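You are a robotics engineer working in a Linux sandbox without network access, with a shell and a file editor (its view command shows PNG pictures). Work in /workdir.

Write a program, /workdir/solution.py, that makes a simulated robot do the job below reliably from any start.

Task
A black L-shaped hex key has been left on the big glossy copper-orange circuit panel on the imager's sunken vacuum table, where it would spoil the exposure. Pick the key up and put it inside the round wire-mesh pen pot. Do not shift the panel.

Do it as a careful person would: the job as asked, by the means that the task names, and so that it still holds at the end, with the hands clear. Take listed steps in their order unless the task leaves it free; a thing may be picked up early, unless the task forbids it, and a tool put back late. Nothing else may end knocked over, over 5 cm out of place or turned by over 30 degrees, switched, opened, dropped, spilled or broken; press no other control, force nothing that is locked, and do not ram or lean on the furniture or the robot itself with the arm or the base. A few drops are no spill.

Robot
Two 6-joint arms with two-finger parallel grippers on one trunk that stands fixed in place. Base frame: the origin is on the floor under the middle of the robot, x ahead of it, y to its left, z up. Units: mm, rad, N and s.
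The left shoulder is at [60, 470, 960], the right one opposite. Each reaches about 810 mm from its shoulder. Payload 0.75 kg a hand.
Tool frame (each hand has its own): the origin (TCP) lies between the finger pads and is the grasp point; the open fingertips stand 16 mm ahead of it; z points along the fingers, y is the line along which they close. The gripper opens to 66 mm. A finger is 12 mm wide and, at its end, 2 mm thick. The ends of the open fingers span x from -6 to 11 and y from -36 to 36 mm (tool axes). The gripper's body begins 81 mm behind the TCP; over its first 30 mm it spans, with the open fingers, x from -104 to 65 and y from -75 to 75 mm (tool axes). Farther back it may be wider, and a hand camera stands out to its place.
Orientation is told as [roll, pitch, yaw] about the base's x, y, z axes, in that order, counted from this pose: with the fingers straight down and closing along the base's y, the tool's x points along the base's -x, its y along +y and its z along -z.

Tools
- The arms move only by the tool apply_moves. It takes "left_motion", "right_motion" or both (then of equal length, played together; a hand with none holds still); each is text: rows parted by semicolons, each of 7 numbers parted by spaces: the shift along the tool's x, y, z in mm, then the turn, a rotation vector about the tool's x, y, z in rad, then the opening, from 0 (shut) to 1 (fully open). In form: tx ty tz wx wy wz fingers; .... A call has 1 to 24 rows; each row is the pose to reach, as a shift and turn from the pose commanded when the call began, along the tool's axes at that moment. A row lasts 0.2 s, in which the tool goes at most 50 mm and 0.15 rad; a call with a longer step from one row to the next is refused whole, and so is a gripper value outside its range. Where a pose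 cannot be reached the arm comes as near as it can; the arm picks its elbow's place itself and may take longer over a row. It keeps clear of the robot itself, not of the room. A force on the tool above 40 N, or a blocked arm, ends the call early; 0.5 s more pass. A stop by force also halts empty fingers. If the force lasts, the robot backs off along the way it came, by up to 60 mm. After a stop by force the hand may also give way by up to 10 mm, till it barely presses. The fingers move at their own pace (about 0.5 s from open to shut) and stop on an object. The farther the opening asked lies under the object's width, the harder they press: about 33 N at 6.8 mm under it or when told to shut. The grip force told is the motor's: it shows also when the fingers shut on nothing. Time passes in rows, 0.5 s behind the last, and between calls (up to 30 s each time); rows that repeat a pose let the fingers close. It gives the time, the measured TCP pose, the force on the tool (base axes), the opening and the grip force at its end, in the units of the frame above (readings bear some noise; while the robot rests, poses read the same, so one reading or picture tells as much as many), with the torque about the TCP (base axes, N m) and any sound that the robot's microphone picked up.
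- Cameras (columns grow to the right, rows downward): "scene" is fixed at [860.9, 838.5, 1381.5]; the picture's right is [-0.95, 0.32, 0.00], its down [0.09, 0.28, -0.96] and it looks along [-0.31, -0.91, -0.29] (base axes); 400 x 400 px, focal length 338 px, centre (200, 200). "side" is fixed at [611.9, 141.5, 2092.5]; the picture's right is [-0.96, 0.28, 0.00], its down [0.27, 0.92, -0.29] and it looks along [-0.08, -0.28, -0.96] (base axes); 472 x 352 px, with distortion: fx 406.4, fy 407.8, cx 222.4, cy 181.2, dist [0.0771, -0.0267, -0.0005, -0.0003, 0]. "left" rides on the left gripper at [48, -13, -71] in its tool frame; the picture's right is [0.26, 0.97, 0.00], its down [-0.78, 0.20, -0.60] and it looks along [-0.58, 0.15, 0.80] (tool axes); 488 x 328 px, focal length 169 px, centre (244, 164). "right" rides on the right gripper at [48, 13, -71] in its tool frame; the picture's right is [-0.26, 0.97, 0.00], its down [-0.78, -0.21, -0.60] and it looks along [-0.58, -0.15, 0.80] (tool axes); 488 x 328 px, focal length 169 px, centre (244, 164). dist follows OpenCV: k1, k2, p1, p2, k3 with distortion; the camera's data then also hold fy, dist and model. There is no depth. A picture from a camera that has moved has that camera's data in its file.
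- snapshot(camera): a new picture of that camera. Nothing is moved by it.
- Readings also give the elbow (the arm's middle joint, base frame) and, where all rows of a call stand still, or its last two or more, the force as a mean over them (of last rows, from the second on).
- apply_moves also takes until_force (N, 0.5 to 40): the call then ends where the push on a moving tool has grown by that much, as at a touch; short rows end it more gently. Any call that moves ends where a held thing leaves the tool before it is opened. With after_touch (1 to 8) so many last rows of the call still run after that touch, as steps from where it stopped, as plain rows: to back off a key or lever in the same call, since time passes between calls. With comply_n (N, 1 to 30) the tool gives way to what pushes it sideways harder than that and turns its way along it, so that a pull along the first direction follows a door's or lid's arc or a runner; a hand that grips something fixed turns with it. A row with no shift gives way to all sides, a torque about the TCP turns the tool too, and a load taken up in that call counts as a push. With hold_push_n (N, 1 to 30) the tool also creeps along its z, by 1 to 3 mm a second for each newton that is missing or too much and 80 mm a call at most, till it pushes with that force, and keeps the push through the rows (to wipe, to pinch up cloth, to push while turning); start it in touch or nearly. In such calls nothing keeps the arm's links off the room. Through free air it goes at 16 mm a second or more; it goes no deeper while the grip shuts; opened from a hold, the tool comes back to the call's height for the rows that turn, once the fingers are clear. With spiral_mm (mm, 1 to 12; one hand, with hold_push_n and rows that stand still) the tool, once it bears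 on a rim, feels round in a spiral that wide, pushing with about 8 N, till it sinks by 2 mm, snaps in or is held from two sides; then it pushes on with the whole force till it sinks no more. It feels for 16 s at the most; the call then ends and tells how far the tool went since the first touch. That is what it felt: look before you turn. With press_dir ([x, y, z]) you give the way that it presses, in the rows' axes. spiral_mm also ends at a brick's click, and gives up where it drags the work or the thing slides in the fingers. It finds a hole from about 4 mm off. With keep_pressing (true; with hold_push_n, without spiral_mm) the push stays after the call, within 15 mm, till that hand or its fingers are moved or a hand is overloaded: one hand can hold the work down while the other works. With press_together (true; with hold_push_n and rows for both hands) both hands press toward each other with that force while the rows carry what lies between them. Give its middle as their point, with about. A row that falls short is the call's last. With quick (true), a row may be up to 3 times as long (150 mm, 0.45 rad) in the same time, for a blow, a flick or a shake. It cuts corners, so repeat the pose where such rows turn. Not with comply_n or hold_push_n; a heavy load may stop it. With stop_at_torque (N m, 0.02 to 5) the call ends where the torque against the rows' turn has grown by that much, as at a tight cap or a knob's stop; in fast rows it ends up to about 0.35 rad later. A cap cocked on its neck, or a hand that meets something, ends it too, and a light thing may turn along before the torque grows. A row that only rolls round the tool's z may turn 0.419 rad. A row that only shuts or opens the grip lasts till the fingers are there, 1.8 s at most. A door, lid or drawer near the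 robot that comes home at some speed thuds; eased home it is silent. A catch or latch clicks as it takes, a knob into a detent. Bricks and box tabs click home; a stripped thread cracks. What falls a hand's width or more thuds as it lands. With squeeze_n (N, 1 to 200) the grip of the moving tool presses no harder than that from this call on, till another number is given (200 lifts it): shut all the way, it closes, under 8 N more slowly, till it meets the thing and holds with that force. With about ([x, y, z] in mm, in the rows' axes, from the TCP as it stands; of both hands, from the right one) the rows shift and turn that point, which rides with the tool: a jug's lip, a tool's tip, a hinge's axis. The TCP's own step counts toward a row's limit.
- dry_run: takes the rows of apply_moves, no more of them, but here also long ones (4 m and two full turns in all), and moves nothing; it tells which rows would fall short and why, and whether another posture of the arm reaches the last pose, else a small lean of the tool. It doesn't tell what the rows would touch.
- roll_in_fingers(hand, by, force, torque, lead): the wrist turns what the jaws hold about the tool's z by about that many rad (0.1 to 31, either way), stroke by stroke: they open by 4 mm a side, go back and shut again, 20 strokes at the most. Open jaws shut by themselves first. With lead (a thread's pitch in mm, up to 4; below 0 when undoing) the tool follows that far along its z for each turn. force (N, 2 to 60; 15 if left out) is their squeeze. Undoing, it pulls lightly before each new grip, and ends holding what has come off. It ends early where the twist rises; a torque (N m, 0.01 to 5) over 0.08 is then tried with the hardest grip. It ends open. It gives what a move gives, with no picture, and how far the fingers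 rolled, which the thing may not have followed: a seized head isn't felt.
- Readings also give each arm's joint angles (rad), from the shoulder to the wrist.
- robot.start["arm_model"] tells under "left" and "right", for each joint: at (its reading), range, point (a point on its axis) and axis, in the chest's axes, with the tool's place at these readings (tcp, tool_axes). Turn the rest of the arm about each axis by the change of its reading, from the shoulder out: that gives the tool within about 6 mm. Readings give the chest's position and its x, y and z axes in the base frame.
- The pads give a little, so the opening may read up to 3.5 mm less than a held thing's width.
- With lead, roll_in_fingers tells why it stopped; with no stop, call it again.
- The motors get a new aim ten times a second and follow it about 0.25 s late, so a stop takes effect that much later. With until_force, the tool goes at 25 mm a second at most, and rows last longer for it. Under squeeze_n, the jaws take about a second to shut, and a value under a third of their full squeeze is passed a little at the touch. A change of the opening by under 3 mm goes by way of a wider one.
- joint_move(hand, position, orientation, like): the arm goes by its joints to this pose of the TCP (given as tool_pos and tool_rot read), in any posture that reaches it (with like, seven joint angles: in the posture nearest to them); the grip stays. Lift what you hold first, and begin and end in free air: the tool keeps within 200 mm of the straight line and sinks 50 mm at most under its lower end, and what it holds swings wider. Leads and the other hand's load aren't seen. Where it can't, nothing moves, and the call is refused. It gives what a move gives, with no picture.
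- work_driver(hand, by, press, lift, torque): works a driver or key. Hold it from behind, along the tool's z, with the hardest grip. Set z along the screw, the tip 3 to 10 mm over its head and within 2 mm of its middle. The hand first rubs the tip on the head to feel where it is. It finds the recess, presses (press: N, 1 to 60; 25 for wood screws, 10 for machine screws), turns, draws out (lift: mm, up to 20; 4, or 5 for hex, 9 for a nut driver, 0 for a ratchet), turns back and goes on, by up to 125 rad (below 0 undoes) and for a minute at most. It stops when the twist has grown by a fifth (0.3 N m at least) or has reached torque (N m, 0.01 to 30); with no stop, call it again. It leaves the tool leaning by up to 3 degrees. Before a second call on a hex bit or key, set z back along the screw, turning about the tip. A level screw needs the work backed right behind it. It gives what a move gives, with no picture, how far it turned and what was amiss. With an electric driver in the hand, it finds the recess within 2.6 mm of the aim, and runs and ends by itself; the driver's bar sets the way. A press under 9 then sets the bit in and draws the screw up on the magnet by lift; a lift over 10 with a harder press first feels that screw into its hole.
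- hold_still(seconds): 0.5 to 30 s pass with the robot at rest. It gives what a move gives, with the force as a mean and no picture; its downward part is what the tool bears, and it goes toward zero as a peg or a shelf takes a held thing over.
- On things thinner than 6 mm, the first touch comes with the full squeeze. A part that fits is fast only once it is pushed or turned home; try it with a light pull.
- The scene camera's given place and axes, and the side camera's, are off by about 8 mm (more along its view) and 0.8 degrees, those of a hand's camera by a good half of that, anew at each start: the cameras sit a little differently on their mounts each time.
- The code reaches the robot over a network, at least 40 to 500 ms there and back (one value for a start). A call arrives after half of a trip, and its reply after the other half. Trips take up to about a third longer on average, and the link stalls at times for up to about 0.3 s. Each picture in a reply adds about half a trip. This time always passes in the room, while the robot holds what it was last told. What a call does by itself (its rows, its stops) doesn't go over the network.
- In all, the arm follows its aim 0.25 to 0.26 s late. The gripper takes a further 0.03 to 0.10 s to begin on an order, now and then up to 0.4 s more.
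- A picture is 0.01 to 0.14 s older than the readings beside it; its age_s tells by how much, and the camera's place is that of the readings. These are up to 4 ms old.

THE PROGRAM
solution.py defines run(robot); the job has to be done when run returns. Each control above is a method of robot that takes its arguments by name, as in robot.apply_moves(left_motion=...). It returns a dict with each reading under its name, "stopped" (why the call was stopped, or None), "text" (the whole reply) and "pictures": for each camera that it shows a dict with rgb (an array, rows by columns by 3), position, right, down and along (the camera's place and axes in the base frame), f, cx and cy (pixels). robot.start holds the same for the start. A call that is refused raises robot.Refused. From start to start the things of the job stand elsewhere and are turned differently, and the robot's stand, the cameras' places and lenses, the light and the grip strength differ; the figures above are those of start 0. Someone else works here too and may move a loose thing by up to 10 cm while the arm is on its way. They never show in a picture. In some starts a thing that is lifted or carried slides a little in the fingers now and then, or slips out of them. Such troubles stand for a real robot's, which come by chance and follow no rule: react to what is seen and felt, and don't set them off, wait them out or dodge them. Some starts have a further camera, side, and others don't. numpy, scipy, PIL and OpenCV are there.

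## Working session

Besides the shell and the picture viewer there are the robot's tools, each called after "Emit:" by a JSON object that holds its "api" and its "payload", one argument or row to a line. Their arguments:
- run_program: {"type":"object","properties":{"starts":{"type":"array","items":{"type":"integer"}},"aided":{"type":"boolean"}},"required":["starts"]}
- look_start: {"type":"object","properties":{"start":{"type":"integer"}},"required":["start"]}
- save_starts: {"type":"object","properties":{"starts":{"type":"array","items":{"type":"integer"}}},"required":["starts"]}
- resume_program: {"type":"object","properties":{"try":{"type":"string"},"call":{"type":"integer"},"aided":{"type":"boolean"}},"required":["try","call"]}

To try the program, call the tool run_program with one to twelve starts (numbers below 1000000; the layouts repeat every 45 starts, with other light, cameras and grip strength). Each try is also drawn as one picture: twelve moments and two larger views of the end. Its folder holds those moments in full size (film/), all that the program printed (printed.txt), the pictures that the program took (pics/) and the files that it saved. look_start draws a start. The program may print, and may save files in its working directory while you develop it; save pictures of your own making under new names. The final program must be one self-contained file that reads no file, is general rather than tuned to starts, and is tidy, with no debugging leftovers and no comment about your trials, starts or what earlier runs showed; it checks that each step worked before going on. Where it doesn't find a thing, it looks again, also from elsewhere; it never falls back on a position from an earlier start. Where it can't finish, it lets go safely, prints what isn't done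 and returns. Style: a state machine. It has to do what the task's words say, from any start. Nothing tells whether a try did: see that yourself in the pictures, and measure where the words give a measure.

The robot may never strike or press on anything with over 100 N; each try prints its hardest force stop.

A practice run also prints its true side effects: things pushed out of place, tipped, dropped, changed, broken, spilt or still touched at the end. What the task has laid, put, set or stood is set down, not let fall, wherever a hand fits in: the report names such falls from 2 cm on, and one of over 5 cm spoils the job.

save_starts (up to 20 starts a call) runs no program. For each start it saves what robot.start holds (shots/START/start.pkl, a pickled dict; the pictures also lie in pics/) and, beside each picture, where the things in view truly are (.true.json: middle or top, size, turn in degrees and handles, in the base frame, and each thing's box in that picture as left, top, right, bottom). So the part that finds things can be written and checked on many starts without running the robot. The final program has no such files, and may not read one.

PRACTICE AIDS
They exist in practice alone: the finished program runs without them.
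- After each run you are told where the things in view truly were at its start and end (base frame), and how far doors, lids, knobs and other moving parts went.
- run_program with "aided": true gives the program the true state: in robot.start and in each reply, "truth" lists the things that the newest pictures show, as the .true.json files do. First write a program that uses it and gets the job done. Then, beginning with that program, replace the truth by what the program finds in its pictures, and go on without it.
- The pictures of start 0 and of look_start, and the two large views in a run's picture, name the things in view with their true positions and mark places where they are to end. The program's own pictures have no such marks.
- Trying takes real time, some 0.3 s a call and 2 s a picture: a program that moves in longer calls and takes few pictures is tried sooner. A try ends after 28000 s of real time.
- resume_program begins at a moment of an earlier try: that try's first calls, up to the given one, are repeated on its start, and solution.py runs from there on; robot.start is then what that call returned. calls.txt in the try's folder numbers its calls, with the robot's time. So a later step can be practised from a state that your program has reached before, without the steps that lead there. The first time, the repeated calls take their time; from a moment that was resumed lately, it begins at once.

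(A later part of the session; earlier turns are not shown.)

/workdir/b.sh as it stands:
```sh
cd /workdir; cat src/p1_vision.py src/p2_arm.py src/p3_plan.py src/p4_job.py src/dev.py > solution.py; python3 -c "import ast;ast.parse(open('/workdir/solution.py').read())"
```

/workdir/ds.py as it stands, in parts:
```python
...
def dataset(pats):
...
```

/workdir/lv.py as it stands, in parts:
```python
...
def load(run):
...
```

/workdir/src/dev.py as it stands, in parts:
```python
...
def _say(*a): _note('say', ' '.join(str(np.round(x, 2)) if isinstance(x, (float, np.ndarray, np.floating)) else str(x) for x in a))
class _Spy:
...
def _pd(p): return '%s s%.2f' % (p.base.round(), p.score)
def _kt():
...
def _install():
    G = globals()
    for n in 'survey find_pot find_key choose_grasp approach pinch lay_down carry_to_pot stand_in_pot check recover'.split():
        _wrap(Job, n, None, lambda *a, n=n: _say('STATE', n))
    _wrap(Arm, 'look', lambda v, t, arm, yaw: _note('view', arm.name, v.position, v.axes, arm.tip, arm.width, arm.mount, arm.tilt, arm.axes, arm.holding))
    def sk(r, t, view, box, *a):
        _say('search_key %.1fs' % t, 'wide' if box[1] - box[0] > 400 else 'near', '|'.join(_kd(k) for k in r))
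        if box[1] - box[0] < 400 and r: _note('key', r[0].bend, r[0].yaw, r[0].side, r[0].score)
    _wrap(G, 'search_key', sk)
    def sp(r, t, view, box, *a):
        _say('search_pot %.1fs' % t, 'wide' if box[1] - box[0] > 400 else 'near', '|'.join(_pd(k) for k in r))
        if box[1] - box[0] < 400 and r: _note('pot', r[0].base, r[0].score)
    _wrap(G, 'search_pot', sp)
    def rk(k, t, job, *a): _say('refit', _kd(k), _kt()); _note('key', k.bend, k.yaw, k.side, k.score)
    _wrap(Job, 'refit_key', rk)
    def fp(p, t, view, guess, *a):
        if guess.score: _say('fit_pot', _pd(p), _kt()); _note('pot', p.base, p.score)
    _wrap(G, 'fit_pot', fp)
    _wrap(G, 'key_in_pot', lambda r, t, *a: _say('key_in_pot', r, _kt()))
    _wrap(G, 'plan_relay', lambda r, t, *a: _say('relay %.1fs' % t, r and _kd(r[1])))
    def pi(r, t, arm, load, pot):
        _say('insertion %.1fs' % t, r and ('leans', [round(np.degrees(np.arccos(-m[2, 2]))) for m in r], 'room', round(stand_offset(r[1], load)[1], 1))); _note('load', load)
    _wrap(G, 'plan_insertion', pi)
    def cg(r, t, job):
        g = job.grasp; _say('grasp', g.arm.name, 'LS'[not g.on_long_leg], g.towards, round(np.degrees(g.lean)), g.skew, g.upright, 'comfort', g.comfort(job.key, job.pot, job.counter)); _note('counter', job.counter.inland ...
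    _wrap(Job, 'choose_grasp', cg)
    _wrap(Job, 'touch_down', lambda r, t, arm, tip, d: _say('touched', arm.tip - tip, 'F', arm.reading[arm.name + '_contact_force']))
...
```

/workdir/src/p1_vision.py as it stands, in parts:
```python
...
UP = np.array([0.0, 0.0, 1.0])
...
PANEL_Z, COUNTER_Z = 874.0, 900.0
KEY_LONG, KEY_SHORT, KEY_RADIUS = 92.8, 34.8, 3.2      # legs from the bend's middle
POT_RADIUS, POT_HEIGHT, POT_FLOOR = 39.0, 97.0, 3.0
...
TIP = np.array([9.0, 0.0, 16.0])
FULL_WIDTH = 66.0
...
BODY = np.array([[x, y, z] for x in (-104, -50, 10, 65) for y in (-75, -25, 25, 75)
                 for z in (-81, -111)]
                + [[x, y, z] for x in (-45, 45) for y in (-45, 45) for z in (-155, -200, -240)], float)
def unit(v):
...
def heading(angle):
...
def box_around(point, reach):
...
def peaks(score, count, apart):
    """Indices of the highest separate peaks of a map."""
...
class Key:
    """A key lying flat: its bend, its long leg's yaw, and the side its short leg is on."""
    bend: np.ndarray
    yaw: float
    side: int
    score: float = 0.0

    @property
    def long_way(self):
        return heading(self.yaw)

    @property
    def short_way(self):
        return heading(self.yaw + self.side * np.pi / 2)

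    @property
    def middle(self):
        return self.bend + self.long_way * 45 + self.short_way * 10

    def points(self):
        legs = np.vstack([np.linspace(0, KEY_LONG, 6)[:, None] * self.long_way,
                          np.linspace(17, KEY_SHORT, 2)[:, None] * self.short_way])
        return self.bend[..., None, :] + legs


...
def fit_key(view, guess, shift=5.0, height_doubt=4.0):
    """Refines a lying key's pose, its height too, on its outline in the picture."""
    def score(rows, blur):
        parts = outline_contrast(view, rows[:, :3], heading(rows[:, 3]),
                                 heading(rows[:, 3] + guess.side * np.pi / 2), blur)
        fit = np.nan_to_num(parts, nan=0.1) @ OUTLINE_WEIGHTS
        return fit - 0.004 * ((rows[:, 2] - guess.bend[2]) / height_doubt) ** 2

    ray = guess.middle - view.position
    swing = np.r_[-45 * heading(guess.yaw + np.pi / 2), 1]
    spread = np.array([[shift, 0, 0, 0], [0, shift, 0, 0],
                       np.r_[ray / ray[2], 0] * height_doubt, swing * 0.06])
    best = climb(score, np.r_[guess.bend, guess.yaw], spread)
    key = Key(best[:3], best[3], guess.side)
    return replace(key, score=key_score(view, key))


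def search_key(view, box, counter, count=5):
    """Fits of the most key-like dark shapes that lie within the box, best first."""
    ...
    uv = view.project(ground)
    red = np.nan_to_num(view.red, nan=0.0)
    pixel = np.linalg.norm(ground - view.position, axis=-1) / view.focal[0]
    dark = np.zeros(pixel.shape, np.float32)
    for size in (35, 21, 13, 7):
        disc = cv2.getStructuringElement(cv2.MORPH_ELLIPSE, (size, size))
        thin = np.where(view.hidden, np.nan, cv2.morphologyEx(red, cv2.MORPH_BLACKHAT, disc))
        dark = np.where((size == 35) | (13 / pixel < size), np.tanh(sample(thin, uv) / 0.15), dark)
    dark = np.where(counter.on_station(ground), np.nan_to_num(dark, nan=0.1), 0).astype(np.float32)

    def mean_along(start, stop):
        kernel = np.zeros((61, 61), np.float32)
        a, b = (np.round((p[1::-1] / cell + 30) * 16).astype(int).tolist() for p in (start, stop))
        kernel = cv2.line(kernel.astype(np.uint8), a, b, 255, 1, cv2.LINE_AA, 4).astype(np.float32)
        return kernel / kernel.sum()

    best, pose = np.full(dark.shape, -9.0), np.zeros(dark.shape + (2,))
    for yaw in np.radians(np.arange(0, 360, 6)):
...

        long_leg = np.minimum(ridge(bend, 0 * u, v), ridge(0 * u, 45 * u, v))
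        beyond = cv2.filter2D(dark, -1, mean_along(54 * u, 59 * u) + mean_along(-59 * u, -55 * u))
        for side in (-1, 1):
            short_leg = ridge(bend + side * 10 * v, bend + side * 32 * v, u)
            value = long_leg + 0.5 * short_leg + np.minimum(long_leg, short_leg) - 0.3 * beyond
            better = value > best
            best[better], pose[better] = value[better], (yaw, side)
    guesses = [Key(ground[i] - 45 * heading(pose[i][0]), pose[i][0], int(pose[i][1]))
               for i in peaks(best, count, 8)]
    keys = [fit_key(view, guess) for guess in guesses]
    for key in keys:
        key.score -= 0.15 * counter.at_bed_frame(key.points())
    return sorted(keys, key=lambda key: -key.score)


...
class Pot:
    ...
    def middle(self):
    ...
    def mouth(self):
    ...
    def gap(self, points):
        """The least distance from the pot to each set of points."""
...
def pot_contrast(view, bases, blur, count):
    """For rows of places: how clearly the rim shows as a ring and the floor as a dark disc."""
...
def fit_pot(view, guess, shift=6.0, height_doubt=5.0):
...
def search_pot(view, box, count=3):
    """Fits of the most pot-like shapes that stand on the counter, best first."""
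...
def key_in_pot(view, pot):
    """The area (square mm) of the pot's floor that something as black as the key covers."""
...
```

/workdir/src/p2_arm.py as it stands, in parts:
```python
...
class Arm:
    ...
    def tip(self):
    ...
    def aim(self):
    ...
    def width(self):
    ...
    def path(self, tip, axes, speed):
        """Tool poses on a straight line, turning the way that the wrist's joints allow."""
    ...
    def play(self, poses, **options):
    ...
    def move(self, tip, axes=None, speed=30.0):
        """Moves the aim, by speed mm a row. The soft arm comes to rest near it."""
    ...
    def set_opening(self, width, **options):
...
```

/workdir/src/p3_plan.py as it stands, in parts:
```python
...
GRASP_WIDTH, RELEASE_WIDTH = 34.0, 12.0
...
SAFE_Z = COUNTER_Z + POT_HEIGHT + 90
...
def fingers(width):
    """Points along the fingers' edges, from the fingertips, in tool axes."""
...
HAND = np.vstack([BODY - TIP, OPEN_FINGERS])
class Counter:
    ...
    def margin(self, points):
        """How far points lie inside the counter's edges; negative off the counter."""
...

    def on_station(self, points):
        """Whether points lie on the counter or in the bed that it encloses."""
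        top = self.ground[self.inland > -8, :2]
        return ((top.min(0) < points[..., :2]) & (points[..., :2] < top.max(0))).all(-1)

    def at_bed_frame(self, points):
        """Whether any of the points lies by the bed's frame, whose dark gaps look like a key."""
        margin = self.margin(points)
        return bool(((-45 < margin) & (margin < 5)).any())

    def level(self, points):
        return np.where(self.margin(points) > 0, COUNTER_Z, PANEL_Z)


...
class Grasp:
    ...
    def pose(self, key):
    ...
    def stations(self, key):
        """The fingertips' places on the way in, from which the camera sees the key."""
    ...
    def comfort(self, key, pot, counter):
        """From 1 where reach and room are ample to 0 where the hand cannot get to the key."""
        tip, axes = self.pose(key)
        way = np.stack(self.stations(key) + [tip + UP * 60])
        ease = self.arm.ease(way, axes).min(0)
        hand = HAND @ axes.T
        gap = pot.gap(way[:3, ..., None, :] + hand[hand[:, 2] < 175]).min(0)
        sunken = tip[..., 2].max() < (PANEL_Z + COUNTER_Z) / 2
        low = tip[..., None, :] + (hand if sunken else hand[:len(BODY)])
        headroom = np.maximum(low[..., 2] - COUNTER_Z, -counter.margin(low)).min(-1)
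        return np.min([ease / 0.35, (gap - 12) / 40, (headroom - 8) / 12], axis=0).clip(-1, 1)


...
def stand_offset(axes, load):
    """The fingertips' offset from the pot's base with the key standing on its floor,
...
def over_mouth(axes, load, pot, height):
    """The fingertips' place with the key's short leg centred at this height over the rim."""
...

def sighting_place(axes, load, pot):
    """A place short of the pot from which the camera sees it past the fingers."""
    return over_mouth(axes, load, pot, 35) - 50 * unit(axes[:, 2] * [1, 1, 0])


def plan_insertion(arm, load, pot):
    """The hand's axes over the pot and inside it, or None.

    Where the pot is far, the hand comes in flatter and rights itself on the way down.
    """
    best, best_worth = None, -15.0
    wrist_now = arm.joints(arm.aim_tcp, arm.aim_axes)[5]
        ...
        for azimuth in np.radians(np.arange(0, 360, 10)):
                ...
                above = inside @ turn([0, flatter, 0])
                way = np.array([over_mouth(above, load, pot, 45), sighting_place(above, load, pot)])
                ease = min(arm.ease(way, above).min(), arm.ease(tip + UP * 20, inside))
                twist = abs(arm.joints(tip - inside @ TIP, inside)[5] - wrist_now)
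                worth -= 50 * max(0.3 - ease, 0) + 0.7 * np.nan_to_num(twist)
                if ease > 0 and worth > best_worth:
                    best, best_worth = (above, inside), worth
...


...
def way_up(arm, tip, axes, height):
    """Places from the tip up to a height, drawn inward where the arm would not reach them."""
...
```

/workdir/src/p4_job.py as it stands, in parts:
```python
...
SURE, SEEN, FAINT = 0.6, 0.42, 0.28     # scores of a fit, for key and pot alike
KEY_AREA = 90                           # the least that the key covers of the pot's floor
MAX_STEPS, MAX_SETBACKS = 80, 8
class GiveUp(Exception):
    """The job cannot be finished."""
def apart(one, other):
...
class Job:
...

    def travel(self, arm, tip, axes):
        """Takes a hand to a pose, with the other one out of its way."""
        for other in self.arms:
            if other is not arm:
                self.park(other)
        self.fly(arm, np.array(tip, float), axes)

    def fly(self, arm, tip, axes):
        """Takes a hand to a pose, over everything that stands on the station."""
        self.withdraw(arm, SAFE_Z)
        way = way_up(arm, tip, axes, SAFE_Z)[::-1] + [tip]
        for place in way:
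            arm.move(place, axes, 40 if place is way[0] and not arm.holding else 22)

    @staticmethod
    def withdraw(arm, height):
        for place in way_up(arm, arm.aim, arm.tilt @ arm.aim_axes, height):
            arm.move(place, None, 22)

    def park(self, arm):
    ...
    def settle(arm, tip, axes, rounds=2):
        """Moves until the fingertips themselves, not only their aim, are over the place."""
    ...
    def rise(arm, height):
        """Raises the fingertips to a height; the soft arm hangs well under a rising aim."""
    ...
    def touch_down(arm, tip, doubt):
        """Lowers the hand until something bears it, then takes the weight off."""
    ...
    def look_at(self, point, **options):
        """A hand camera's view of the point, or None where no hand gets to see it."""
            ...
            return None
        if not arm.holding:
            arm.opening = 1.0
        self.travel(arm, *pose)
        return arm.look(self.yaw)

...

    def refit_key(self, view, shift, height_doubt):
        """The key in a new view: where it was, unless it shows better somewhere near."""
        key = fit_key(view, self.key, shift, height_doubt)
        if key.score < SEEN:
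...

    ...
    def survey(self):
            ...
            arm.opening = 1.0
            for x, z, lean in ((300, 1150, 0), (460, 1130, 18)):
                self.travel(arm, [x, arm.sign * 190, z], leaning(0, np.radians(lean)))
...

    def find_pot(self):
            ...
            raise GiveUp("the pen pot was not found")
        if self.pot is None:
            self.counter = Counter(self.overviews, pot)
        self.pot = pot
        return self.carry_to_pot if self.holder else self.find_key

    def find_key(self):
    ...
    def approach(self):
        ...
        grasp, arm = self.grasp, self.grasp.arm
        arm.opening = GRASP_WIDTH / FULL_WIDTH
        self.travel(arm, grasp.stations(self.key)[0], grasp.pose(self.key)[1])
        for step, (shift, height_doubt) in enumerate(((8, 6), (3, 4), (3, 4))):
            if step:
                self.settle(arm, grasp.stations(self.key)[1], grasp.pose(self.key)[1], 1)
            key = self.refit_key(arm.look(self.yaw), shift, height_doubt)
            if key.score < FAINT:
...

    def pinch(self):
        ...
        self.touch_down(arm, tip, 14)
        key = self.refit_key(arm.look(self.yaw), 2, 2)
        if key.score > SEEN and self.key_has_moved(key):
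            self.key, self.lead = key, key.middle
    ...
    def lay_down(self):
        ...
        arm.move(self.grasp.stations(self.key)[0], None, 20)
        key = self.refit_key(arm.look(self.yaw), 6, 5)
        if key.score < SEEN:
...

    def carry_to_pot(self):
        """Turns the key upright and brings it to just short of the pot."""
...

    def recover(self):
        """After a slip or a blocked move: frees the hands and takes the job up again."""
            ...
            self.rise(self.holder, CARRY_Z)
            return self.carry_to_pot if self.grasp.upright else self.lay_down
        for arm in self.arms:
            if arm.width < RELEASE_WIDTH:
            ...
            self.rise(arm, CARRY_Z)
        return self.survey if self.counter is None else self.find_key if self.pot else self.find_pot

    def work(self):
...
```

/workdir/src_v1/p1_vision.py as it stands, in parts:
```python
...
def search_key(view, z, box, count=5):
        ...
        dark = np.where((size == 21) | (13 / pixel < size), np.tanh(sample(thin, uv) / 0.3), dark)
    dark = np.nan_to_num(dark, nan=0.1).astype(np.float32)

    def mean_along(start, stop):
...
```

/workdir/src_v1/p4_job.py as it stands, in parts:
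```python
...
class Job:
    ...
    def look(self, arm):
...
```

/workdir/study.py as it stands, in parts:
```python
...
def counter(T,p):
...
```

View /workdir/v/a.png

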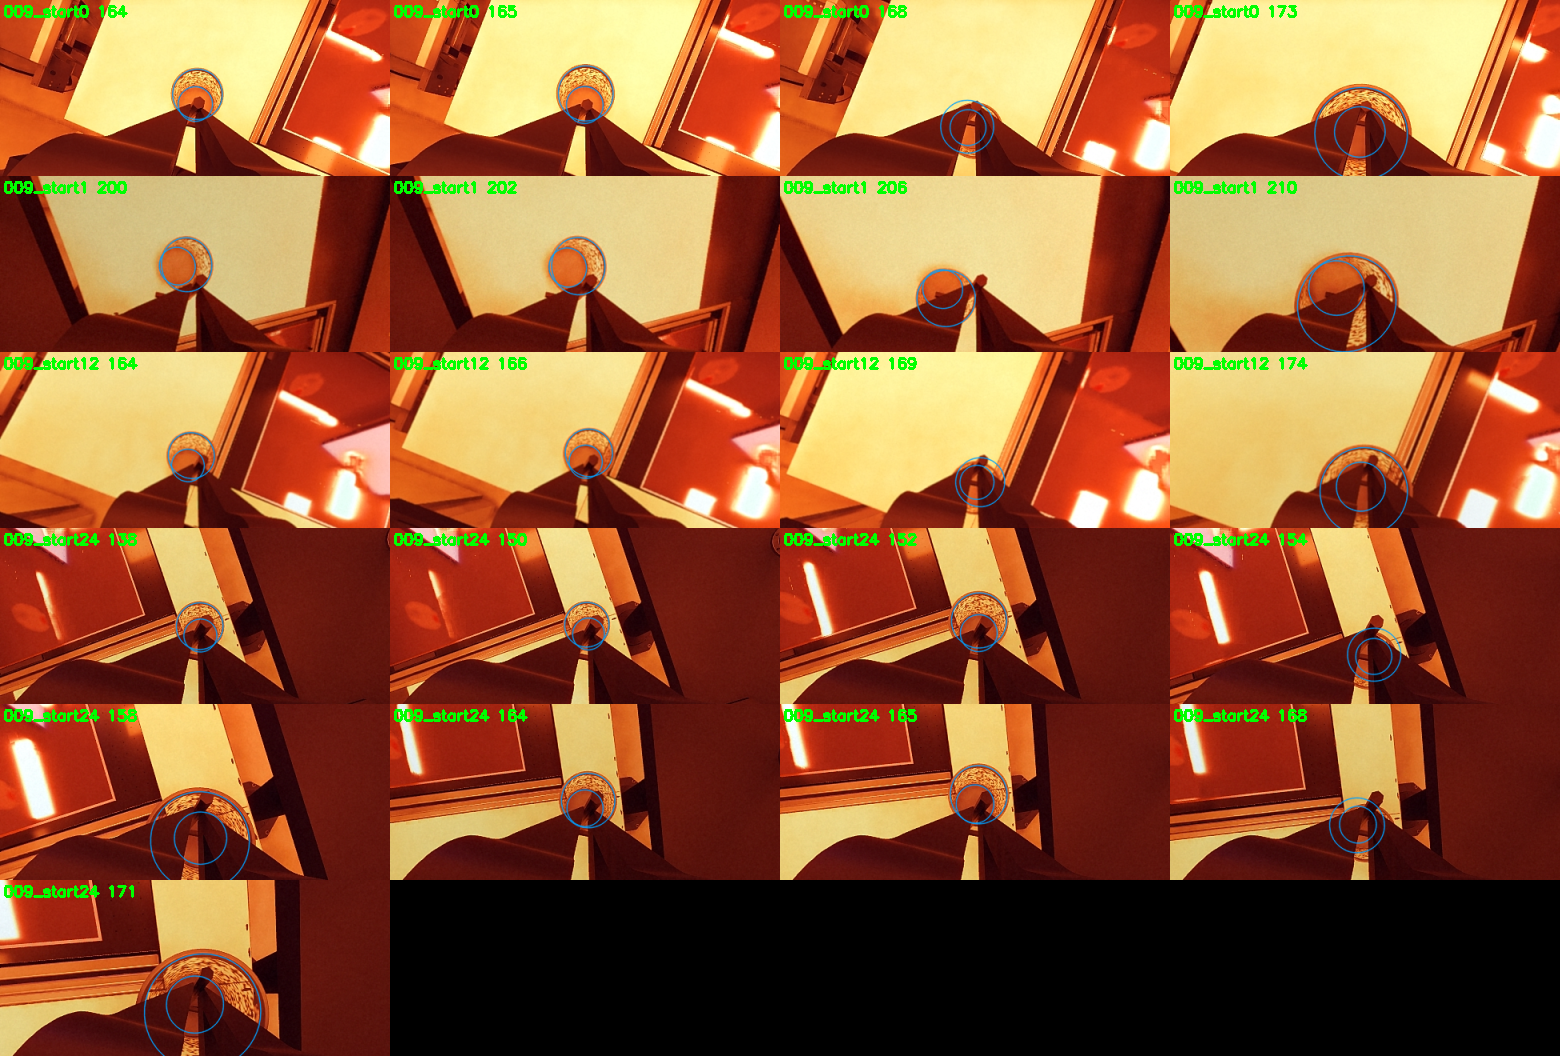

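```bash
cd /workdir && export OMP_NUM_THREADS=1 && python3 - <<'E'
def edit(path,*pairs):
    s=open(path).read()
    for a,b in pairs:
        assert s.count(a)==1,(path,s.count(a),a)
        s=s.replace(a,b)
    open(path,'w').write(s)
edit('src/p1_vision.py',
('''    side: int
    score: float = 0.0
''','''    side: int
    level: float = COUNTER_Z    # of the surface that it is taken to lie on
    felt: bool = False          # whether that level is known from touch
    score: float = 0.0
'''),
('''    """Refines a lying key's pose, its height too, on its outline in the picture."""
''','''    """Refines a lying key's pose, its height too, on its outline in the picture."""
    height_doubt = 1.5 if guess.felt else height_doubt

'''),
("((rows[:, 2] - guess.bend[2]) / height_doubt) ** 2\n\n    ray = guess.middle - view.position\n    swing","((rows[:, 2] - KEY_RADIUS - guess.level) / height_doubt) ** 2\n\n    ray = guess.middle - view.position\n    swing"),
("np.r_[ray / ray[2], 0] * height_doubt, swing","np.r_[ray / ray[2], 0] * min(height_doubt, shift), swing"),
("key = Key(best[:3], best[3], guess.side)","key = replace(guess, bend=best[:3], yaw=best[3])"),
("    dark = np.where(counter.on_station(ground), np.nan_to_num(dark, nan=0.1), 0).astype(np.float32)\n","    dark = np.nan_to_num(dark, nan=0.1).astype(np.float32)\n"),
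('''    guesses = [Key(ground[i] - 45 * heading(pose[i][0]), pose[i][0], int(pose[i][1]))
               for i in peaks(best, count, 8)]
    keys = [fit_key(view, guess) for guess in guesses]
    for key in keys:
        key.score -= 0.15 * counter.at_bed_frame(key.points())
''','''    keys = []
    for spot in peaks(best * counter.on_station(ground), count, 8):
        (yaw, side), middle = pose[spot], ground[spot]
        key = fit_key(view, Key(middle - 45 * heading(yaw), yaw, int(side), middle[2] - KEY_RADIUS))
        keys.append(replace(key, score=key.score - 0.15 * counter.at_bed_frame(key.points())))
'''),
)
edit('src/p3_plan.py',
('''        margin = self.margin(points)
        return bool(((-45 < margin) & (margin < 5)).any())

    def level(self, points):
        return np.where(self.margin(points) > 0, COUNTER_Z, PANEL_Z)
''','''        margin = self.margin(points)
        return bool(((-45 < margin) & (margin < 5) & self.on_station(points, 20)).any())

    def level(self, points):
        return np.where(self.on_station(points, 20) & (self.margin(points) < 0), PANEL_Z, COUNTER_Z)
'''),
('''    def on_station(self, points):
        """Whether points lie on the counter or in the bed that it encloses."""
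        top = self.ground[self.inland > -8, :2]
        return ((top.min(0) < points[..., :2]) & (points[..., :2] < top.max(0))).all(-1)
''','''    def on_station(self, points, inset=-8):
        """Whether points lie on the counter or in the bed that it encloses."""
        top = self.ground[self.inland > 0, :2]
        return ((top.min(0) + inset < points[..., :2]) & (points[..., :2] < top.max(0) - inset)).all(-1)
'''),
('''        sunken = tip[..., 2].max() < (PANEL_Z + COUNTER_Z) / 2
        low = tip[..., None, :] + (hand if sunken else hand[:len(BODY)])
        headroom = np.maximum(low[..., 2] - COUNTER_Z, -counter.margin(low)).min(-1)
''','''        sunken = counter.level(key.middle).max() < COUNTER_Z
        low = tip[..., None, :] + (hand if sunken else hand[:len(BODY)])
        over_counter = low[..., 2] - tip[..., None, 2] - sunken * (COUNTER_Z - PANEL_Z)
        headroom = np.maximum(over_counter, -counter.margin(low)).min(-1)
'''),
('''def sighting_place(axes, load, pot):
    """A place short of the pot from which the camera sees it past the fingers."""
    return over_mouth(axes, load, pot, 35) - 50 * unit(axes[:, 2] * [1, 1, 0])


def plan_insertion(arm, load, pot):''','''def sighting_place(arm, axes, load, pot):
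    """A place short of the pot from which the camera sees it past the fingertips."""
    sight = axes @ (TIP - arm.mount)
    near_edge = pot.base - POT_RADIUS * unit(axes[:, 2] * [1, 1, 0])
    return near_edge + sight * (over_mouth(axes, load, pot, 40) - near_edge)[2] / sight[2]


def low_way(arm, load, tip, axes, pot):
    """Tool poses that take the held key to a pose as low as the counter and the pot allow,
    so that it would not fall far."""
    poses = arm.path(tip, axes, 15)
    heights = []
    for tcp, read in poses:
        points = tcp + read @ TIP + np.vstack([HAND, load]) @ (arm.tilt @ read).T
        by_pot = np.linalg.norm((points - pot.base)[:, :2], axis=1) < POT_RADIUS + 40
        heights.append(tcp[2] + (np.where(by_pot, pot.mouth[2], COUNTER_Z) + 55 - points[:, 2]).max())
    heights[-1] = poses[-1][0][2]
    rows = np.arange(len(poses))
    heights = (heights - 12 * abs(rows[:, None] - rows)).max(1).clip(arm.aim_tcp[2])
    lift = [(np.r_[arm.aim_tcp[:2], z], arm.aim_axes) for z in np.arange(arm.aim_tcp[2], heights[0], 12)]
    return lift[1:] + [(np.r_[tcp[:2], z], read) for (tcp, read), z in zip(poses, heights)]


def plan_insertion(arm, load, pot, counter):'''),
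("sighting_place(above, load, pot)])","sighting_place(arm, above, load, pot)])"),
('''                worth -= 50 * max(0.3 - ease, 0) + 0.7 * np.nan_to_num(twist)
''','''                worth -= (50 * max(0.3 - ease, 0) + 0.7 * np.nan_to_num(twist)
                          + 0.04 * (80 - counter.margin(way[1]).clip(-40, 80)))
'''),
("best, best_worth = None, -15.0","best, best_worth = None, -25.0"),
)
s=open('src/p4_job.py').read()
a=s.index('    def carry_to_pot'); b=s.index('    def recover')
s=s[:a]+'''    def plan_for_pot(self):
        """Plans the way into the pot, and gives the pose from which to sight it."""
        self.insertion = plan_insertion(self.holder, self.load, self.pot, self.counter)
        if self.insertion is None:
            raise GiveUp("the hand cannot reach into the pot")
        return sighting_place(self.holder, self.insertion[0], self.load, self.pot), self.insertion[0]

    def carry_to_pot(self):
        """Turns the key upright and brings it to just short of the pot."""
        arm = self.holder
        arm.play(low_way(arm, self.load, *self.plan_for_pot(), self.pot))
        return self.sight_pot

    def sight_pot(self):
        """Measures the pot from the hand that holds the key."""
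        arm = self.holder
        place, axes = self.plan_for_pot()
        self.rise(arm, place[2] - 10)
        arm.move(np.r_[place[:2], max(place[2], arm.aim[2])], axes, 15)
        found = search_pot(arm.look(self.yaw), box_around(self.pot.base, 130))
        if not found or found[0].score < FAINT:
            return self.find_pot
        moved = apart(found[0], self.pot) > 25
        self.pot = found[0]
        return self.sight_pot if moved else self.stand_in_pot

    def stand_in_pot(self):
        """Lowers the key's short leg through the mouth to the floor, and lets go."""
        arm, pot = self.holder, self.pot
        above, inside = self.insertion
        self.settle(arm, np.r_[over_mouth(above, self.load, pot, 0)[:2], arm.aim[2]], above, 0)
        arm.look(self.yaw)
        self.settle(arm, over_mouth(above, self.load, pot, 20), above)
        self.settle(arm, over_mouth(above, self.load, pot, -15), above, 1)
        self.settle(arm, pot.base + stand_offset(inside, self.load)[0] + UP * 30, inside, 1)
        view = arm.look(self.yaw)
        pot = fit_pot(view, pot, 3, 3)
        if pot_contrast(view, pot.base[None], 0.0, 60)[0, 0] < RIM_SEEN:
            return self.sight_pot
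        self.touch_down(arm, pot.base + stand_offset(arm.axes, self.load)[0], 20)
        arm.holding, self.lead = False, pot.base
        arm.set_opening(RELEASE_WIDTH)
        self.rise(arm, pot.mouth[2] + 50)
        return self.check

    def check(self):
        """Looks down into the pot for the key."""
        for swing in (0.0, 0.6):
            view = self.look_at(self.pot.middle, leans=range(4, 60, 7), swing=swing)
            for pot in search_pot(view, box_around(self.pot.base, 130))[:1] if view else []:
                if pot.score > FAINT and key_in_pot(view, pot) > KEY_AREA:
                    return None
        return self.find_key

'''+s[b:]
open('src/p4_job.py','w').write(s)
edit('src/p4_job.py',
("KEY_AREA = 90 ","RIM_SEEN = 0.33                         # the least contrast of the rim round the fingers\nKEY_AREA = 90 "),
("return self.carry_to_pot if self.holder else self.find_key","return self.sight_pot if self.holder else self.find_key"),
('''    def travel(self, arm, tip, axes):
        """Takes a hand to a pose, with the other one out of its way."""
        for other in self.arms:
            if other is not arm:
                self.park(other)
        self.fly(arm, np.array(tip, float), axes)

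    def fly(self, arm, tip, axes):
        """Takes a hand to a pose, over everything that stands on the station."""
        self.withdraw(arm, SAFE_Z)
        way = way_up(arm, tip, axes, SAFE_Z)[::-1] + [tip]
        for place in way:
            arm.move(place, axes, 40 if place is way[0] and not arm.holding else 22)

    @staticmethod
    def withdraw(arm, height):
        for place in way_up(arm, arm.aim, arm.tilt @ arm.aim_axes, height):
            arm.move(place, None, 22)
''','''    def travel(self, arm, tip, axes, width=FULL_WIDTH):
        """Takes a hand to a pose, with the other one out of its way."""
        for other in self.arms:
            if other is not arm:
                self.park(other)
        self.fly(arm, np.array(tip, float), axes, width)

    @staticmethod
    def fly(arm, tip, axes, width=FULL_WIDTH):
        """Takes a hand to a pose, over everything on the station. Empty fingers open to width."""
        for place in way_up(arm, arm.aim, arm.tilt @ arm.aim_axes, SAFE_Z + KEY_LONG * arm.holding):
            arm.move(place, None, 22)
        if not arm.holding:
            arm.opening = width / FULL_WIDTH
        way = way_up(arm, tip, axes, SAFE_Z)[::-1] + [tip]
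        for place in way:
            arm.move(place, axes, 40 if place is way[0] and not arm.holding else 22)
'''),
('''        if not arm.holding:
            arm.opening = 1.0
        self.travel(arm, *pose)''','''        self.travel(arm, *pose)'''),
('''            arm.opening = 1.0
            for x, z''','''            for x, z'''),
('''        arm.opening = GRASP_WIDTH / FULL_WIDTH
        self.travel(arm, grasp.stations(self.key)[0], grasp.pose(self.key)[1])
        for step, (shift, height_doubt) in enumerate(((8, 6), (3, 4), (3, 4))):''','''        self.travel(arm, grasp.stations(self.key)[0], grasp.pose(self.key)[1], GRASP_WIDTH)
        for step, shift in enumerate((8, 3, 3)):'''),
("self.refit_key(arm.look(self.yaw), shift, height_doubt)","self.refit_key(arm.look(self.yaw), shift)"),
("def refit_key(self, view, shift, height_doubt):","def refit_key(self, view, shift):"),
("key = fit_key(view, self.key, shift, height_doubt)","key = fit_key(view, self.key, shift, 7.0)"),
("self.refit_key(arm.look(self.yaw), 6, 5)","self.refit_key(arm.look(self.yaw), 6)"),
('''        key = self.refit_key(arm.look(self.yaw), 2, 2)
''','''        if abs(arm.tip[2] - self.key.bend[2]) > 8:
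            self.key = replace(self.key, bend=np.r_[self.key.bend[:2], arm.tip[2]],
                               level=arm.tip[2] - KEY_RADIUS, felt=True)
            return self.approach
        key = self.refit_key(arm.look(self.yaw), 2)
'''),
('''            return self.carry_to_pot if self.grasp.upright else self.lay_down
        for arm''','''            return self.sight_pot if self.grasp.upright else self.lay_down
        for arm'''),
('''        return self.survey if self.counter is None else self.find_key if self.pot else self.find_pot
''','''        if self.pot is None:
            return self.survey
        by_pot = self.lead is not None and self.pot.gap(self.lead[None]) < 60
        return self.check if by_pot else self.find_key
'''),
)
edit('src/dev.py',("carry_to_pot stand_in_pot","carry_to_pot sight_pot stand_in_pot"),("def pi(r, t, arm, load, pot):","def pi(r, t, arm, load, pot, counter):"),
("if guess.score: _say('fit_pot', _pd(p), _kt())","if guess.score: _say('fit_pot', _pd(p), 'rim', pot_contrast(view, p.base[None], 0., 60)[0, 0], _kt())"))
E
bash b.sh; cat > ed.py <<'E'
def edit(path,*pairs):
    s=open(path).read()
    for a,b in pairs:
        assert s.count(a)==1,(path,s.count(a),a)
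        s=s.replace(a,b)
    open(path,'w').write(s)
E
cat > k9.py <<'E'
from ds import *
run=sys.argv[1]; t0,t1=map(float,sys.argv[2:4]); ims=[];lab=[]
D=dataset([run])
for e in D:
    if t0<=e['t']<=t1 and 'tip' in e:
        c=np.array(e['key']['centre']); ks=S.search_key(e['v'],box_around(c+[30,30,0],160),e['C'])
        print(round(e['t']),c,e['key']['yaw'],'|'.join('%s %.0f %+d s%.2f'%(k.bend.round(),np.degrees(k.yaw)%360,k.side,k.score) for k in ks[:3]))
E
python3 k9.py 009_start6 150 310
```

```text
155 [300.   4. 903.] 23.0 [348.   8. 902.] 202 -1 s0.74|[529.  91. 902.] 165 -1 s0.07|[437. -12. 880.] 355 -1 s0.05
160 [300.   4. 903.] 23.0 [343.   4. 902.] 203 -1 s0.85|[440. -16. 875.] 4 -1 s0.04|[435.   9. 880.] 4 -1 s0.03
170 [300.   4. 903.] 23.0 [346.   7. 903.] 203 -1 s0.76|[431. -97. 878.] 358 -1 s0.29|[431. -15. 883.] 3 +1 s0.19
175 [300.   4. 903.] 23.0 [347.   6. 903.] 203 -1 s0.51|[427.  -5. 875.] 272 +1 s0.22|[ 433. -112.  870.] 5 +1 s0.11
179 [300.   4. 903.] 23.0 [347.   6. 903.] 202 -1 s0.52|[348.  14. 904.] 131 +1 s0.28|[429. -13. 877.] 5 -1 s0.10
184 [300.   4. 903.] 23.0 [354.  12. 889.] 204 -1 s0.68|[437. -14. 877.] 3 +1 s0.15|[439.  15. 872.] 2 -1 s-0.09
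188 [300.   4. 903.] 23.0 [430. -13. 874.] 2 -1 s0.20|[430. -13. 875.] 3 -1 s0.19|[436. 100. 900.] 359 +1 s0.17
192 [300.   4. 903.] 23.0 [431. -99. 877.] 2 -1 s0.21|[434. -14. 877.] 3 +1 s0.19|[ 413. -178.  902.] 89 -1 s0.03
197 [300.   4. 903.] 23.0 [346.   8. 903.] 203 -1 s0.85|[530.  91. 902.] 165 -1 s0.05|[470. 205. 906.] 248 -1 s0.03
206 [300.   4. 903.] 23.0 [348.  16. 894.] 203 -1 s0.62|[347.  19. 901.] 131 +1 s0.32|[339.  41. 907.] 4 -1 s0.28
208 [300.   4. 903.] 23.0 [348.  12. 899.] 208 -1 s0.49|[336.  39. 905.] 17 -1 s0.34|[432.  17. 879.] 1 +1 s0.24
210 [300.   4. 903.] 23.0 [348.  13. 900.] 209 -1 s0.42|[336.  40. 903.] 18 -1 s0.33|[539.  95. 903.] 174 -1 s0.18
217 [300.   4. 903.] 23.0 [345.  16. 896.] 201 -1 s0.67|[338.  42. 905.] 359 -1 s0.35|[328.  -8. 900.] 82 +1 s0.18
234 [300.   4. 903.] 23.0 [356.  10. 899.] 201 -1 s0.82|[438.  18. 883.] 274 +1 s0.30|[436. 152. 903.] 6 -1 s0.16
239 [300.   4. 903.] 23.0 [352.  15. 898.] 203 -1 s0.82|[304.   5. 900.] 270 +1 s0.41|[435.  19. 873.] 358 -1 s0.12
256 [300.   4. 903.] 23.0 [347.   7. 903.] 203 -1 s0.75|[434. -13. 879.] 3 +1 s0.17|[432. 104. 903.] 354 +1 s0.11
262 [300.   4. 903.] 23.0 [ 493. -113.  877.] 154 +1 s0.10
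267 [300.   4. 903.] 23.0 [347.   7. 903.] 202 -1 s0.51|[433.  -8. 874.] 267 +1 s0.15|[428. -14. 878.] 5 -1 s0.07
272 [300.   4. 903.] 23.0 [344.   4. 903.] 202 -1 s0.50|[438. -14. 876.] 3 +1 s0.13|[419. -14. 878.] 3 +1 s-0.22
278 [300.   4. 903.] 23.0 
283 [300.   4. 903.] 23.0 [431. -99. 878.] 0 -1 s0.24|[430. 113. 900.] 60 -1 s0.16|[435.  42. 879.] 356 -1 s0.03
292 [300.   4. 903.] 23.0 [357.   9. 899.] 201 -1 s0.83|[444.  18. 881.] 274 +1 s0.22|[328.  67. 902.] 298 -1 s0.05
301 [300.   4. 903.] 23.0 [346.   8. 903.] 203 -1 s0.85|[437. 113. 900.] 351 +1 s0.18|[516. 165. 905.] 173 +1 s0.13
```

```bash
cd /workdir && python3 - <<'E'
from ed import edit
edit('src/p3_plan.py',
('''        return np.min([ease / 0.35, (gap - 12) / 40, (headroom - 8) / 12], axis=0).clip(-1, 1)''',
'''        footing = counter.margin(tip) * (-1 if sunken else 1)
        return np.min([ease / 0.35, (gap - 12) / 40, (headroom - 8) / 12, footing / 15], axis=0).clip(-1, 1)'''))
E
bash b.sh
```

```text
(no output)
```

Emit:
{"api": "run_program", "payload": {
  "starts": [6,7,2,3,4,5,8,9],
  "aided": true
}}

```text
start 6: the program ran to its end; ended at 207 s after 140 calls; force stops 0; side effects: none; picture: runs/010_start6/film.png
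truly, at the start (base frame, mm): large hex key middle [547.0, -199.0, 878.0], turned -90.0 degrees; pen pot middle [472.0, 134.0, 949.0], turned 71.0 degrees; circuit panel middle [691.0, -329.0, 874.0], turned -90.0 degrees
truly, at the end (base frame, mm): large hex key middle [492.0, 130.0, 952.0], turned -179.0 degrees; pen pot middle [472.0, 134.0, 949.0], turned 71.0 degrees; circuit panel middle [691.0, -329.0, 874.0], turned -90.0 degrees; cordless mouse middle [398.0, -770.0, 920.0], turned -96.0 degrees; hard mouse mat middle [405.0, -797.0, 901.0], turned -89.0 degrees; vacuum switch middle [300.0, -720.0, 801.0], turned to 0.0 degrees (shut 0.0, open 90.0)
truly, parts that move: vacuum switch turns from 0 (shut) to 90 (open) degrees: 0 at the start, 0 to 0 on the way, 0 at the end; vacuum table slides from 0 (shut) to 760 (open) mm: 0 at the start, 0 to 0 on the way, 0 at the end
The hex key stands in the pen pot.

start 7: the program ran to its end; ended at 238 s after 135 calls; force stops 0; side effects: none; picture: runs/010_start7/film.png
truly, at the start (base frame, mm): large hex key middle [647.0, -118.0, 878.0], turned -90.0 degrees; pen pot middle [631.0, 131.0, 950.0], turned 138.0 degrees; circuit panel middle [791.0, -248.0, 874.0], turned -90.0 degrees; panel cleaner switch middle [-31.0, 680.0, 1008.0], turned to 0.0 degrees (shut 0.0, open 60.0)
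truly, at the end (base frame, mm): large hex key middle [616.0, 133.0, 949.0], turned -49.0 degrees; pen pot middle [630.0, 132.0, 950.0], turned 137.0 degrees; circuit panel middle [792.0, -246.0, 874.0], turned -90.0 degrees; vacuum switch middle [400.0, -670.0, 801.0], turned to 0.0 degrees (shut 0.0, open 90.0); hard mouse mat middle [505.0, -747.0, 901.0], turned -89.0 degrees; panel cleaner switch middle [-31.0, 680.0, 1008.0], turned to 0.0 degrees (shut 0.0, open 60.0)
truly, parts that move: panel cleaner switch turns from 0 (shut) to 60 (open) degrees: 0 at the start, 0 to 0 on the way, 0 at the end; vacuum switch turns from 0 (shut) to 90 (open) degrees: 0 at the start, 0 to 0 on the way, 0 at the end; vacuum table slides from 0 (shut) to 760 (open) mm: 0 at the start, 0 to 0 on the way, 0 at the end
The hex key stands in the pen pot.

start 2: the program ran to its end; ended at 265 s after 169 calls; force stops 0; side effects: none; picture: runs/010_start2/film.png
truly, at the start (base frame, mm): large hex key middle [645.0, -130.0, 877.0], turned -90.0 degrees; pen pot middle [444.0, 126.0, 949.0], turned 155.0 degrees; circuit panel middle [789.0, -260.0, 873.0], turned -90.0 degrees
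truly, at the end (base frame, mm): large hex key middle [431.0, 111.0, 952.0], turned 57.0 degrees; pen pot middle [444.0, 127.0, 949.0], turned 155.0 degrees; circuit panel middle [789.0, -260.0, 873.0], turned -90.0 degrees; cordless mouse middle [448.0, -770.0, 920.0], turned -96.0 degrees; hard mouse mat middle [455.0, -797.0, 901.0], turned -89.0 degrees
truly, parts that move: vacuum switch turns from 0 (shut) to 90 (open) degrees: 0 at the start, 0 to 0 on the way, 0 at the end; vacuum table slides from 0 (shut) to 760 (open) mm: 0 at the start, 0 to 0 on the way, 0 at the end
The hex key stands in the pen pot.

start 3: the program ran to its end; ended at 215 s after 147 calls; force stops 0; side effects: none; picture: runs/010_start3/film.png
truly, at the start (base frame, mm): large hex key middle [662.0, -130.0, 877.0], turned -90.0 degrees; pen pot middle [494.0, 104.0, 949.0], turned 87.0 degrees; circuit panel middle [806.0, -260.0, 873.0], turned -90.0 degrees; cordless mouse middle [448.0, -770.0, 920.0], turned -96.0 degrees; hard mouse mat middle [455.0, -797.0, 901.0], turned -89.0 degrees; vacuum switch middle [350.0, -720.0, 801.0], turned to 0.0 degrees (shut 0.0, open 90.0); imager start button middle [353.0, -820.0, 800.0], slid to -0.0 (shut 0.0, open 4.0)
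truly, at the end (base frame, mm): large hex key middle [490.0, 88.0, 952.0], turned 84.0 degrees; pen pot middle [490.0, 106.0, 949.0], turned 88.0 degrees; circuit panel middle [806.0, -260.0, 873.0], turned -90.0 degrees; cordless mouse middle [448.0, -770.0, 920.0], turned -96.0 degrees; hard mouse mat middle [455.0, -797.0, 901.0], turned -89.0 degrees
truly, parts that move: vacuum switch turns from 0 (shut) to 90 (open) degrees: 0 at the start, 0 to 0 on the way, 0 at the end; imager start button slides from 0 (shut) to 4 (open) mm: -0 at the start, -0 to -0 on the way, -0 at the end; vacuum table slides from 0 (shut) to 760 (open) mm: 0 at the start, 0 to 0 on the way, -0 at the end
The hex key stands in the pen pot.

start 4: the program ran to its end; ended at 174 s after 116 calls; force stops 0; side effects: none; picture: runs/010_start4/film.png
truly, at the start (base frame, mm): large hex key middle [597.0, -162.0, 878.0], turned -90.0 degrees; pen pot middle [572.0, 190.0, 949.0], turned -161.0 degrees; circuit panel middle [741.0, -292.0, 874.0], turned -90.0 degrees; cordless mouse middle [448.0, -720.0, 920.0], turned -96.0 degrees; hard mouse mat middle [456.0, -747.0, 901.0], turned -89.0 degrees; vacuum switch middle [350.0, -670.0, 801.0], turned to 0.0 degrees (shut 0.0, open 90.0)
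truly, at the end (base frame, mm): large hex key middle [590.0, 182.0, 952.0], turned -127.0 degrees; pen pot middle [572.0, 190.0, 949.0], turned -161.0 degrees; circuit panel middle [741.0, -292.0, 874.0], turned -90.0 degrees; cordless mouse middle [448.0, -720.0, 920.0], turned -96.0 degrees; hard mouse mat middle [456.0, -747.0, 901.0], turned -89.0 degrees; vacuum switch middle [350.0, -670.0, 801.0], turned to 0.0 degrees (shut 0.0, open 90.0)
truly, parts that move: vacuum switch turns from 0 (shut) to 90 (open) degrees: 0 at the start, 0 to 0 on the way, 0 at the end; vacuum table slides from 0 (shut) to 760 (open) mm: 0 at the start, 0 to 0 on the way, 0 at the end
The hex key stands in the pen pot.

start 5: the program ran to its end; ended at 179 s after 114 calls; force stops 0; side effects: none; picture: runs/010_start5/film.png
truly, at the start (base frame, mm): large hex key middle [551.0, -130.0, 878.0], turned -90.0 degrees; pen pot middle [508.0, 82.0, 950.0], turned -97.0 degrees; circuit panel middle [695.0, -260.0, 874.0], turned -90.0 degrees
truly, at the end (base frame, mm): large hex key middle [504.0, 65.0, 953.0], turned 90.0 degrees; pen pot middle [507.0, 83.0, 950.0], turned -97.0 degrees; circuit panel middle [695.0, -260.0, 874.0], turned -90.0 degrees; cordless mouse middle [398.0, -770.0, 920.0], turned -96.0 degrees; hard mouse mat middle [405.0, -797.0, 901.0], turned -89.0 degrees; vacuum switch middle [300.0, -720.0, 801.0], turned to 0.0 degrees (shut 0.0, open 90.0)
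truly, parts that move: vacuum switch turns from 0 (shut) to 90 (open) degrees: 0 at the start, 0 to 0 on the way, 0 at the end; vacuum table slides from 0 (shut) to 760 (open) mm: 0 at the start, 0 to 0 on the way, -0 at the end
The hex key stands in the pen pot.

start 8: the program ran to its end; ended at 276 s after 188 calls; force stops 0; side effects: none; picture: runs/010_start8/film.png
truly, at the start (base frame, mm): large hex key middle [610.0, -80.0, 877.0], turned -90.0 degrees; pen pot middle [548.0, 138.0, 949.0], turned -92.0 degrees; circuit panel middle [754.0, -210.0, 873.0], turned -90.0 degrees
truly, at the end (base frame, mm): large hex key middle [545.0, 128.0, 952.0], turned 149.0 degrees; pen pot middle [546.0, 139.0, 949.0], turned -90.0 degrees; circuit panel middle [754.0, -210.0, 873.0], turned -90.0 degrees; cordless mouse middle [398.0, -720.0, 920.0], turned -96.0 degrees; hard mouse mat middle [405.0, -747.0, 901.0], turned -89.0 degrees; vacuum switch middle [300.0, -670.0, 801.0], turned to 0.0 degrees (shut 0.0, open 90.0)
truly, parts that move: vacuum switch turns from 0 (shut) to 90 (open) degrees: 0 at the start, 0 to 0 on the way, 0 at the end; vacuum table slides from 0 (shut) to 760 (open) mm: 0 at the start, 0 to 0 on the way, 0 at the end
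The hex key stands in the pen pot.

start 9: the program ran to its end; ended at 182 s after 122 calls; force stops 0; side effects: none; picture: runs/010_start9/film.png
truly, at the start (base frame, mm): large hex key middle [597.0, -179.0, 878.0], turned -90.0 degrees; pen pot middle [520.0, 214.0, 949.0], turned 30.0 degrees; circuit panel middle [741.0, -309.0, 874.0], turned -90.0 degrees; cordless mouse middle [448.0, -770.0, 920.0], turned -96.0 degrees; vacuum switch middle [350.0, -720.0, 801.0], turned to 0.0 degrees (shut 0.0, open 90.0); hard mouse mat middle [456.0, -797.0, 901.0], turned -89.0 degrees
truly, at the end (base frame, mm): large hex key middle [540.0, 212.0, 951.0], turned -170.0 degrees; pen pot middle [520.0, 214.0, 949.0], turned 30.0 degrees; circuit panel middle [741.0, -309.0, 874.0], turned -90.0 degrees; cordless mouse middle [448.0, -770.0, 920.0], turned -96.0 degrees
truly, parts that move: vacuum switch turns from 0 (shut) to 90 (open) degrees: 0 at the start, 0 to 0 on the way, 0 at the end; vacuum table slides from 0 (shut) to 760 (open) mm: 0 at the start, 0 to 0 on the way, -0 at the end
The hex key stands in the pen pot.
```

```bash
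cd /workdir && cat > moved.py <<'E'
from lv import *
import glob
for p in sorted(x for pat in sys.argv[1:] for x in glob.glob('runs/%s/log.pkl'%pat)):
    run=p.split('/')[1]; L=load(run); last={}; st=''; t=0
    for n,a,r in L:
        t=r.get('t',t)
        if n=='note' and a[0]=='say' and a[1].startswith('STATE'): st=a[1][6:]
        for x in r.get('truth') or []:
            if x['name'] in('circuit panel','pen pot'):
                v=(x['centre'],x['yaw'])
                if x['name'] in last and last[x['name']]!=v: print(run,t,st,x['name'],last[x['name']],'->',v)
                last[x['name']]=v
E
python3 moved.py '009*' '010*'; python3 slips.py '010*'
```

```text
009_start12 94.8 pinch circuit panel ([741.0, -255.0, 874.0], -90.0) -> ([741.0, -254.0, 874.0], -90.0)
009_start24 179.9 stand_in_pot pen pot ([380.0, 71.0, 949.0], -169.0) -> ([380.0, 72.0, 949.0], -169.0)
009_start24 182.3 stand_in_pot pen pot ([380.0, 72.0, 949.0], -169.0) -> ([379.0, 74.0, 949.0], -169.0)
010_start2 253.1 stand_in_pot pen pot ([444.0, 126.0, 949.0], 155.0) -> ([444.0, 127.0, 949.0], 155.0)
010_start3 202.0 stand_in_pot pen pot ([494.0, 104.0, 949.0], 87.0) -> ([490.0, 106.0, 949.0], 88.0)
010_start5 162.2 stand_in_pot pen pot ([508.0, 82.0, 950.0], -97.0) -> ([507.0, 82.0, 950.0], -97.0)
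010_start5 164.8 stand_in_pot pen pot ([507.0, 82.0, 950.0], -97.0) -> ([507.0, 83.0, 950.0], -97.0)
010_start7 102.1 pinch circuit panel ([791.0, -248.0, 874.0], -90.0) -> ([792.0, -246.0, 874.0], -90.0)
010_start7 215.6 stand_in_pot pen pot ([631.0, 131.0, 950.0], 138.0) -> ([630.0, 131.0, 950.0], 138.0)
010_start7 220.4 stand_in_pot pen pot ([630.0, 131.0, 950.0], 138.0) -> ([630.0, 132.0, 950.0], 138.0)
010_start7 223.1 stand_in_pot pen pot ([630.0, 132.0, 950.0], 138.0) -> ([630.0, 132.0, 950.0], 137.0)
010_start8 258.9 stand_in_pot pen pot ([548.0, 138.0, 949.0], -92.0) -> ([546.0, 139.0, 949.0], -90.0)
010_start6 grasped 126.3 last held (126.3, [328.6, -110.3, 904.7], ([356.0, -146.0, 903.0], -88.0)) -> t 128.5 [326.5, -108.3, 940.2] ([351.0, -141.0, 903.0], -88.0, 0)  None
```

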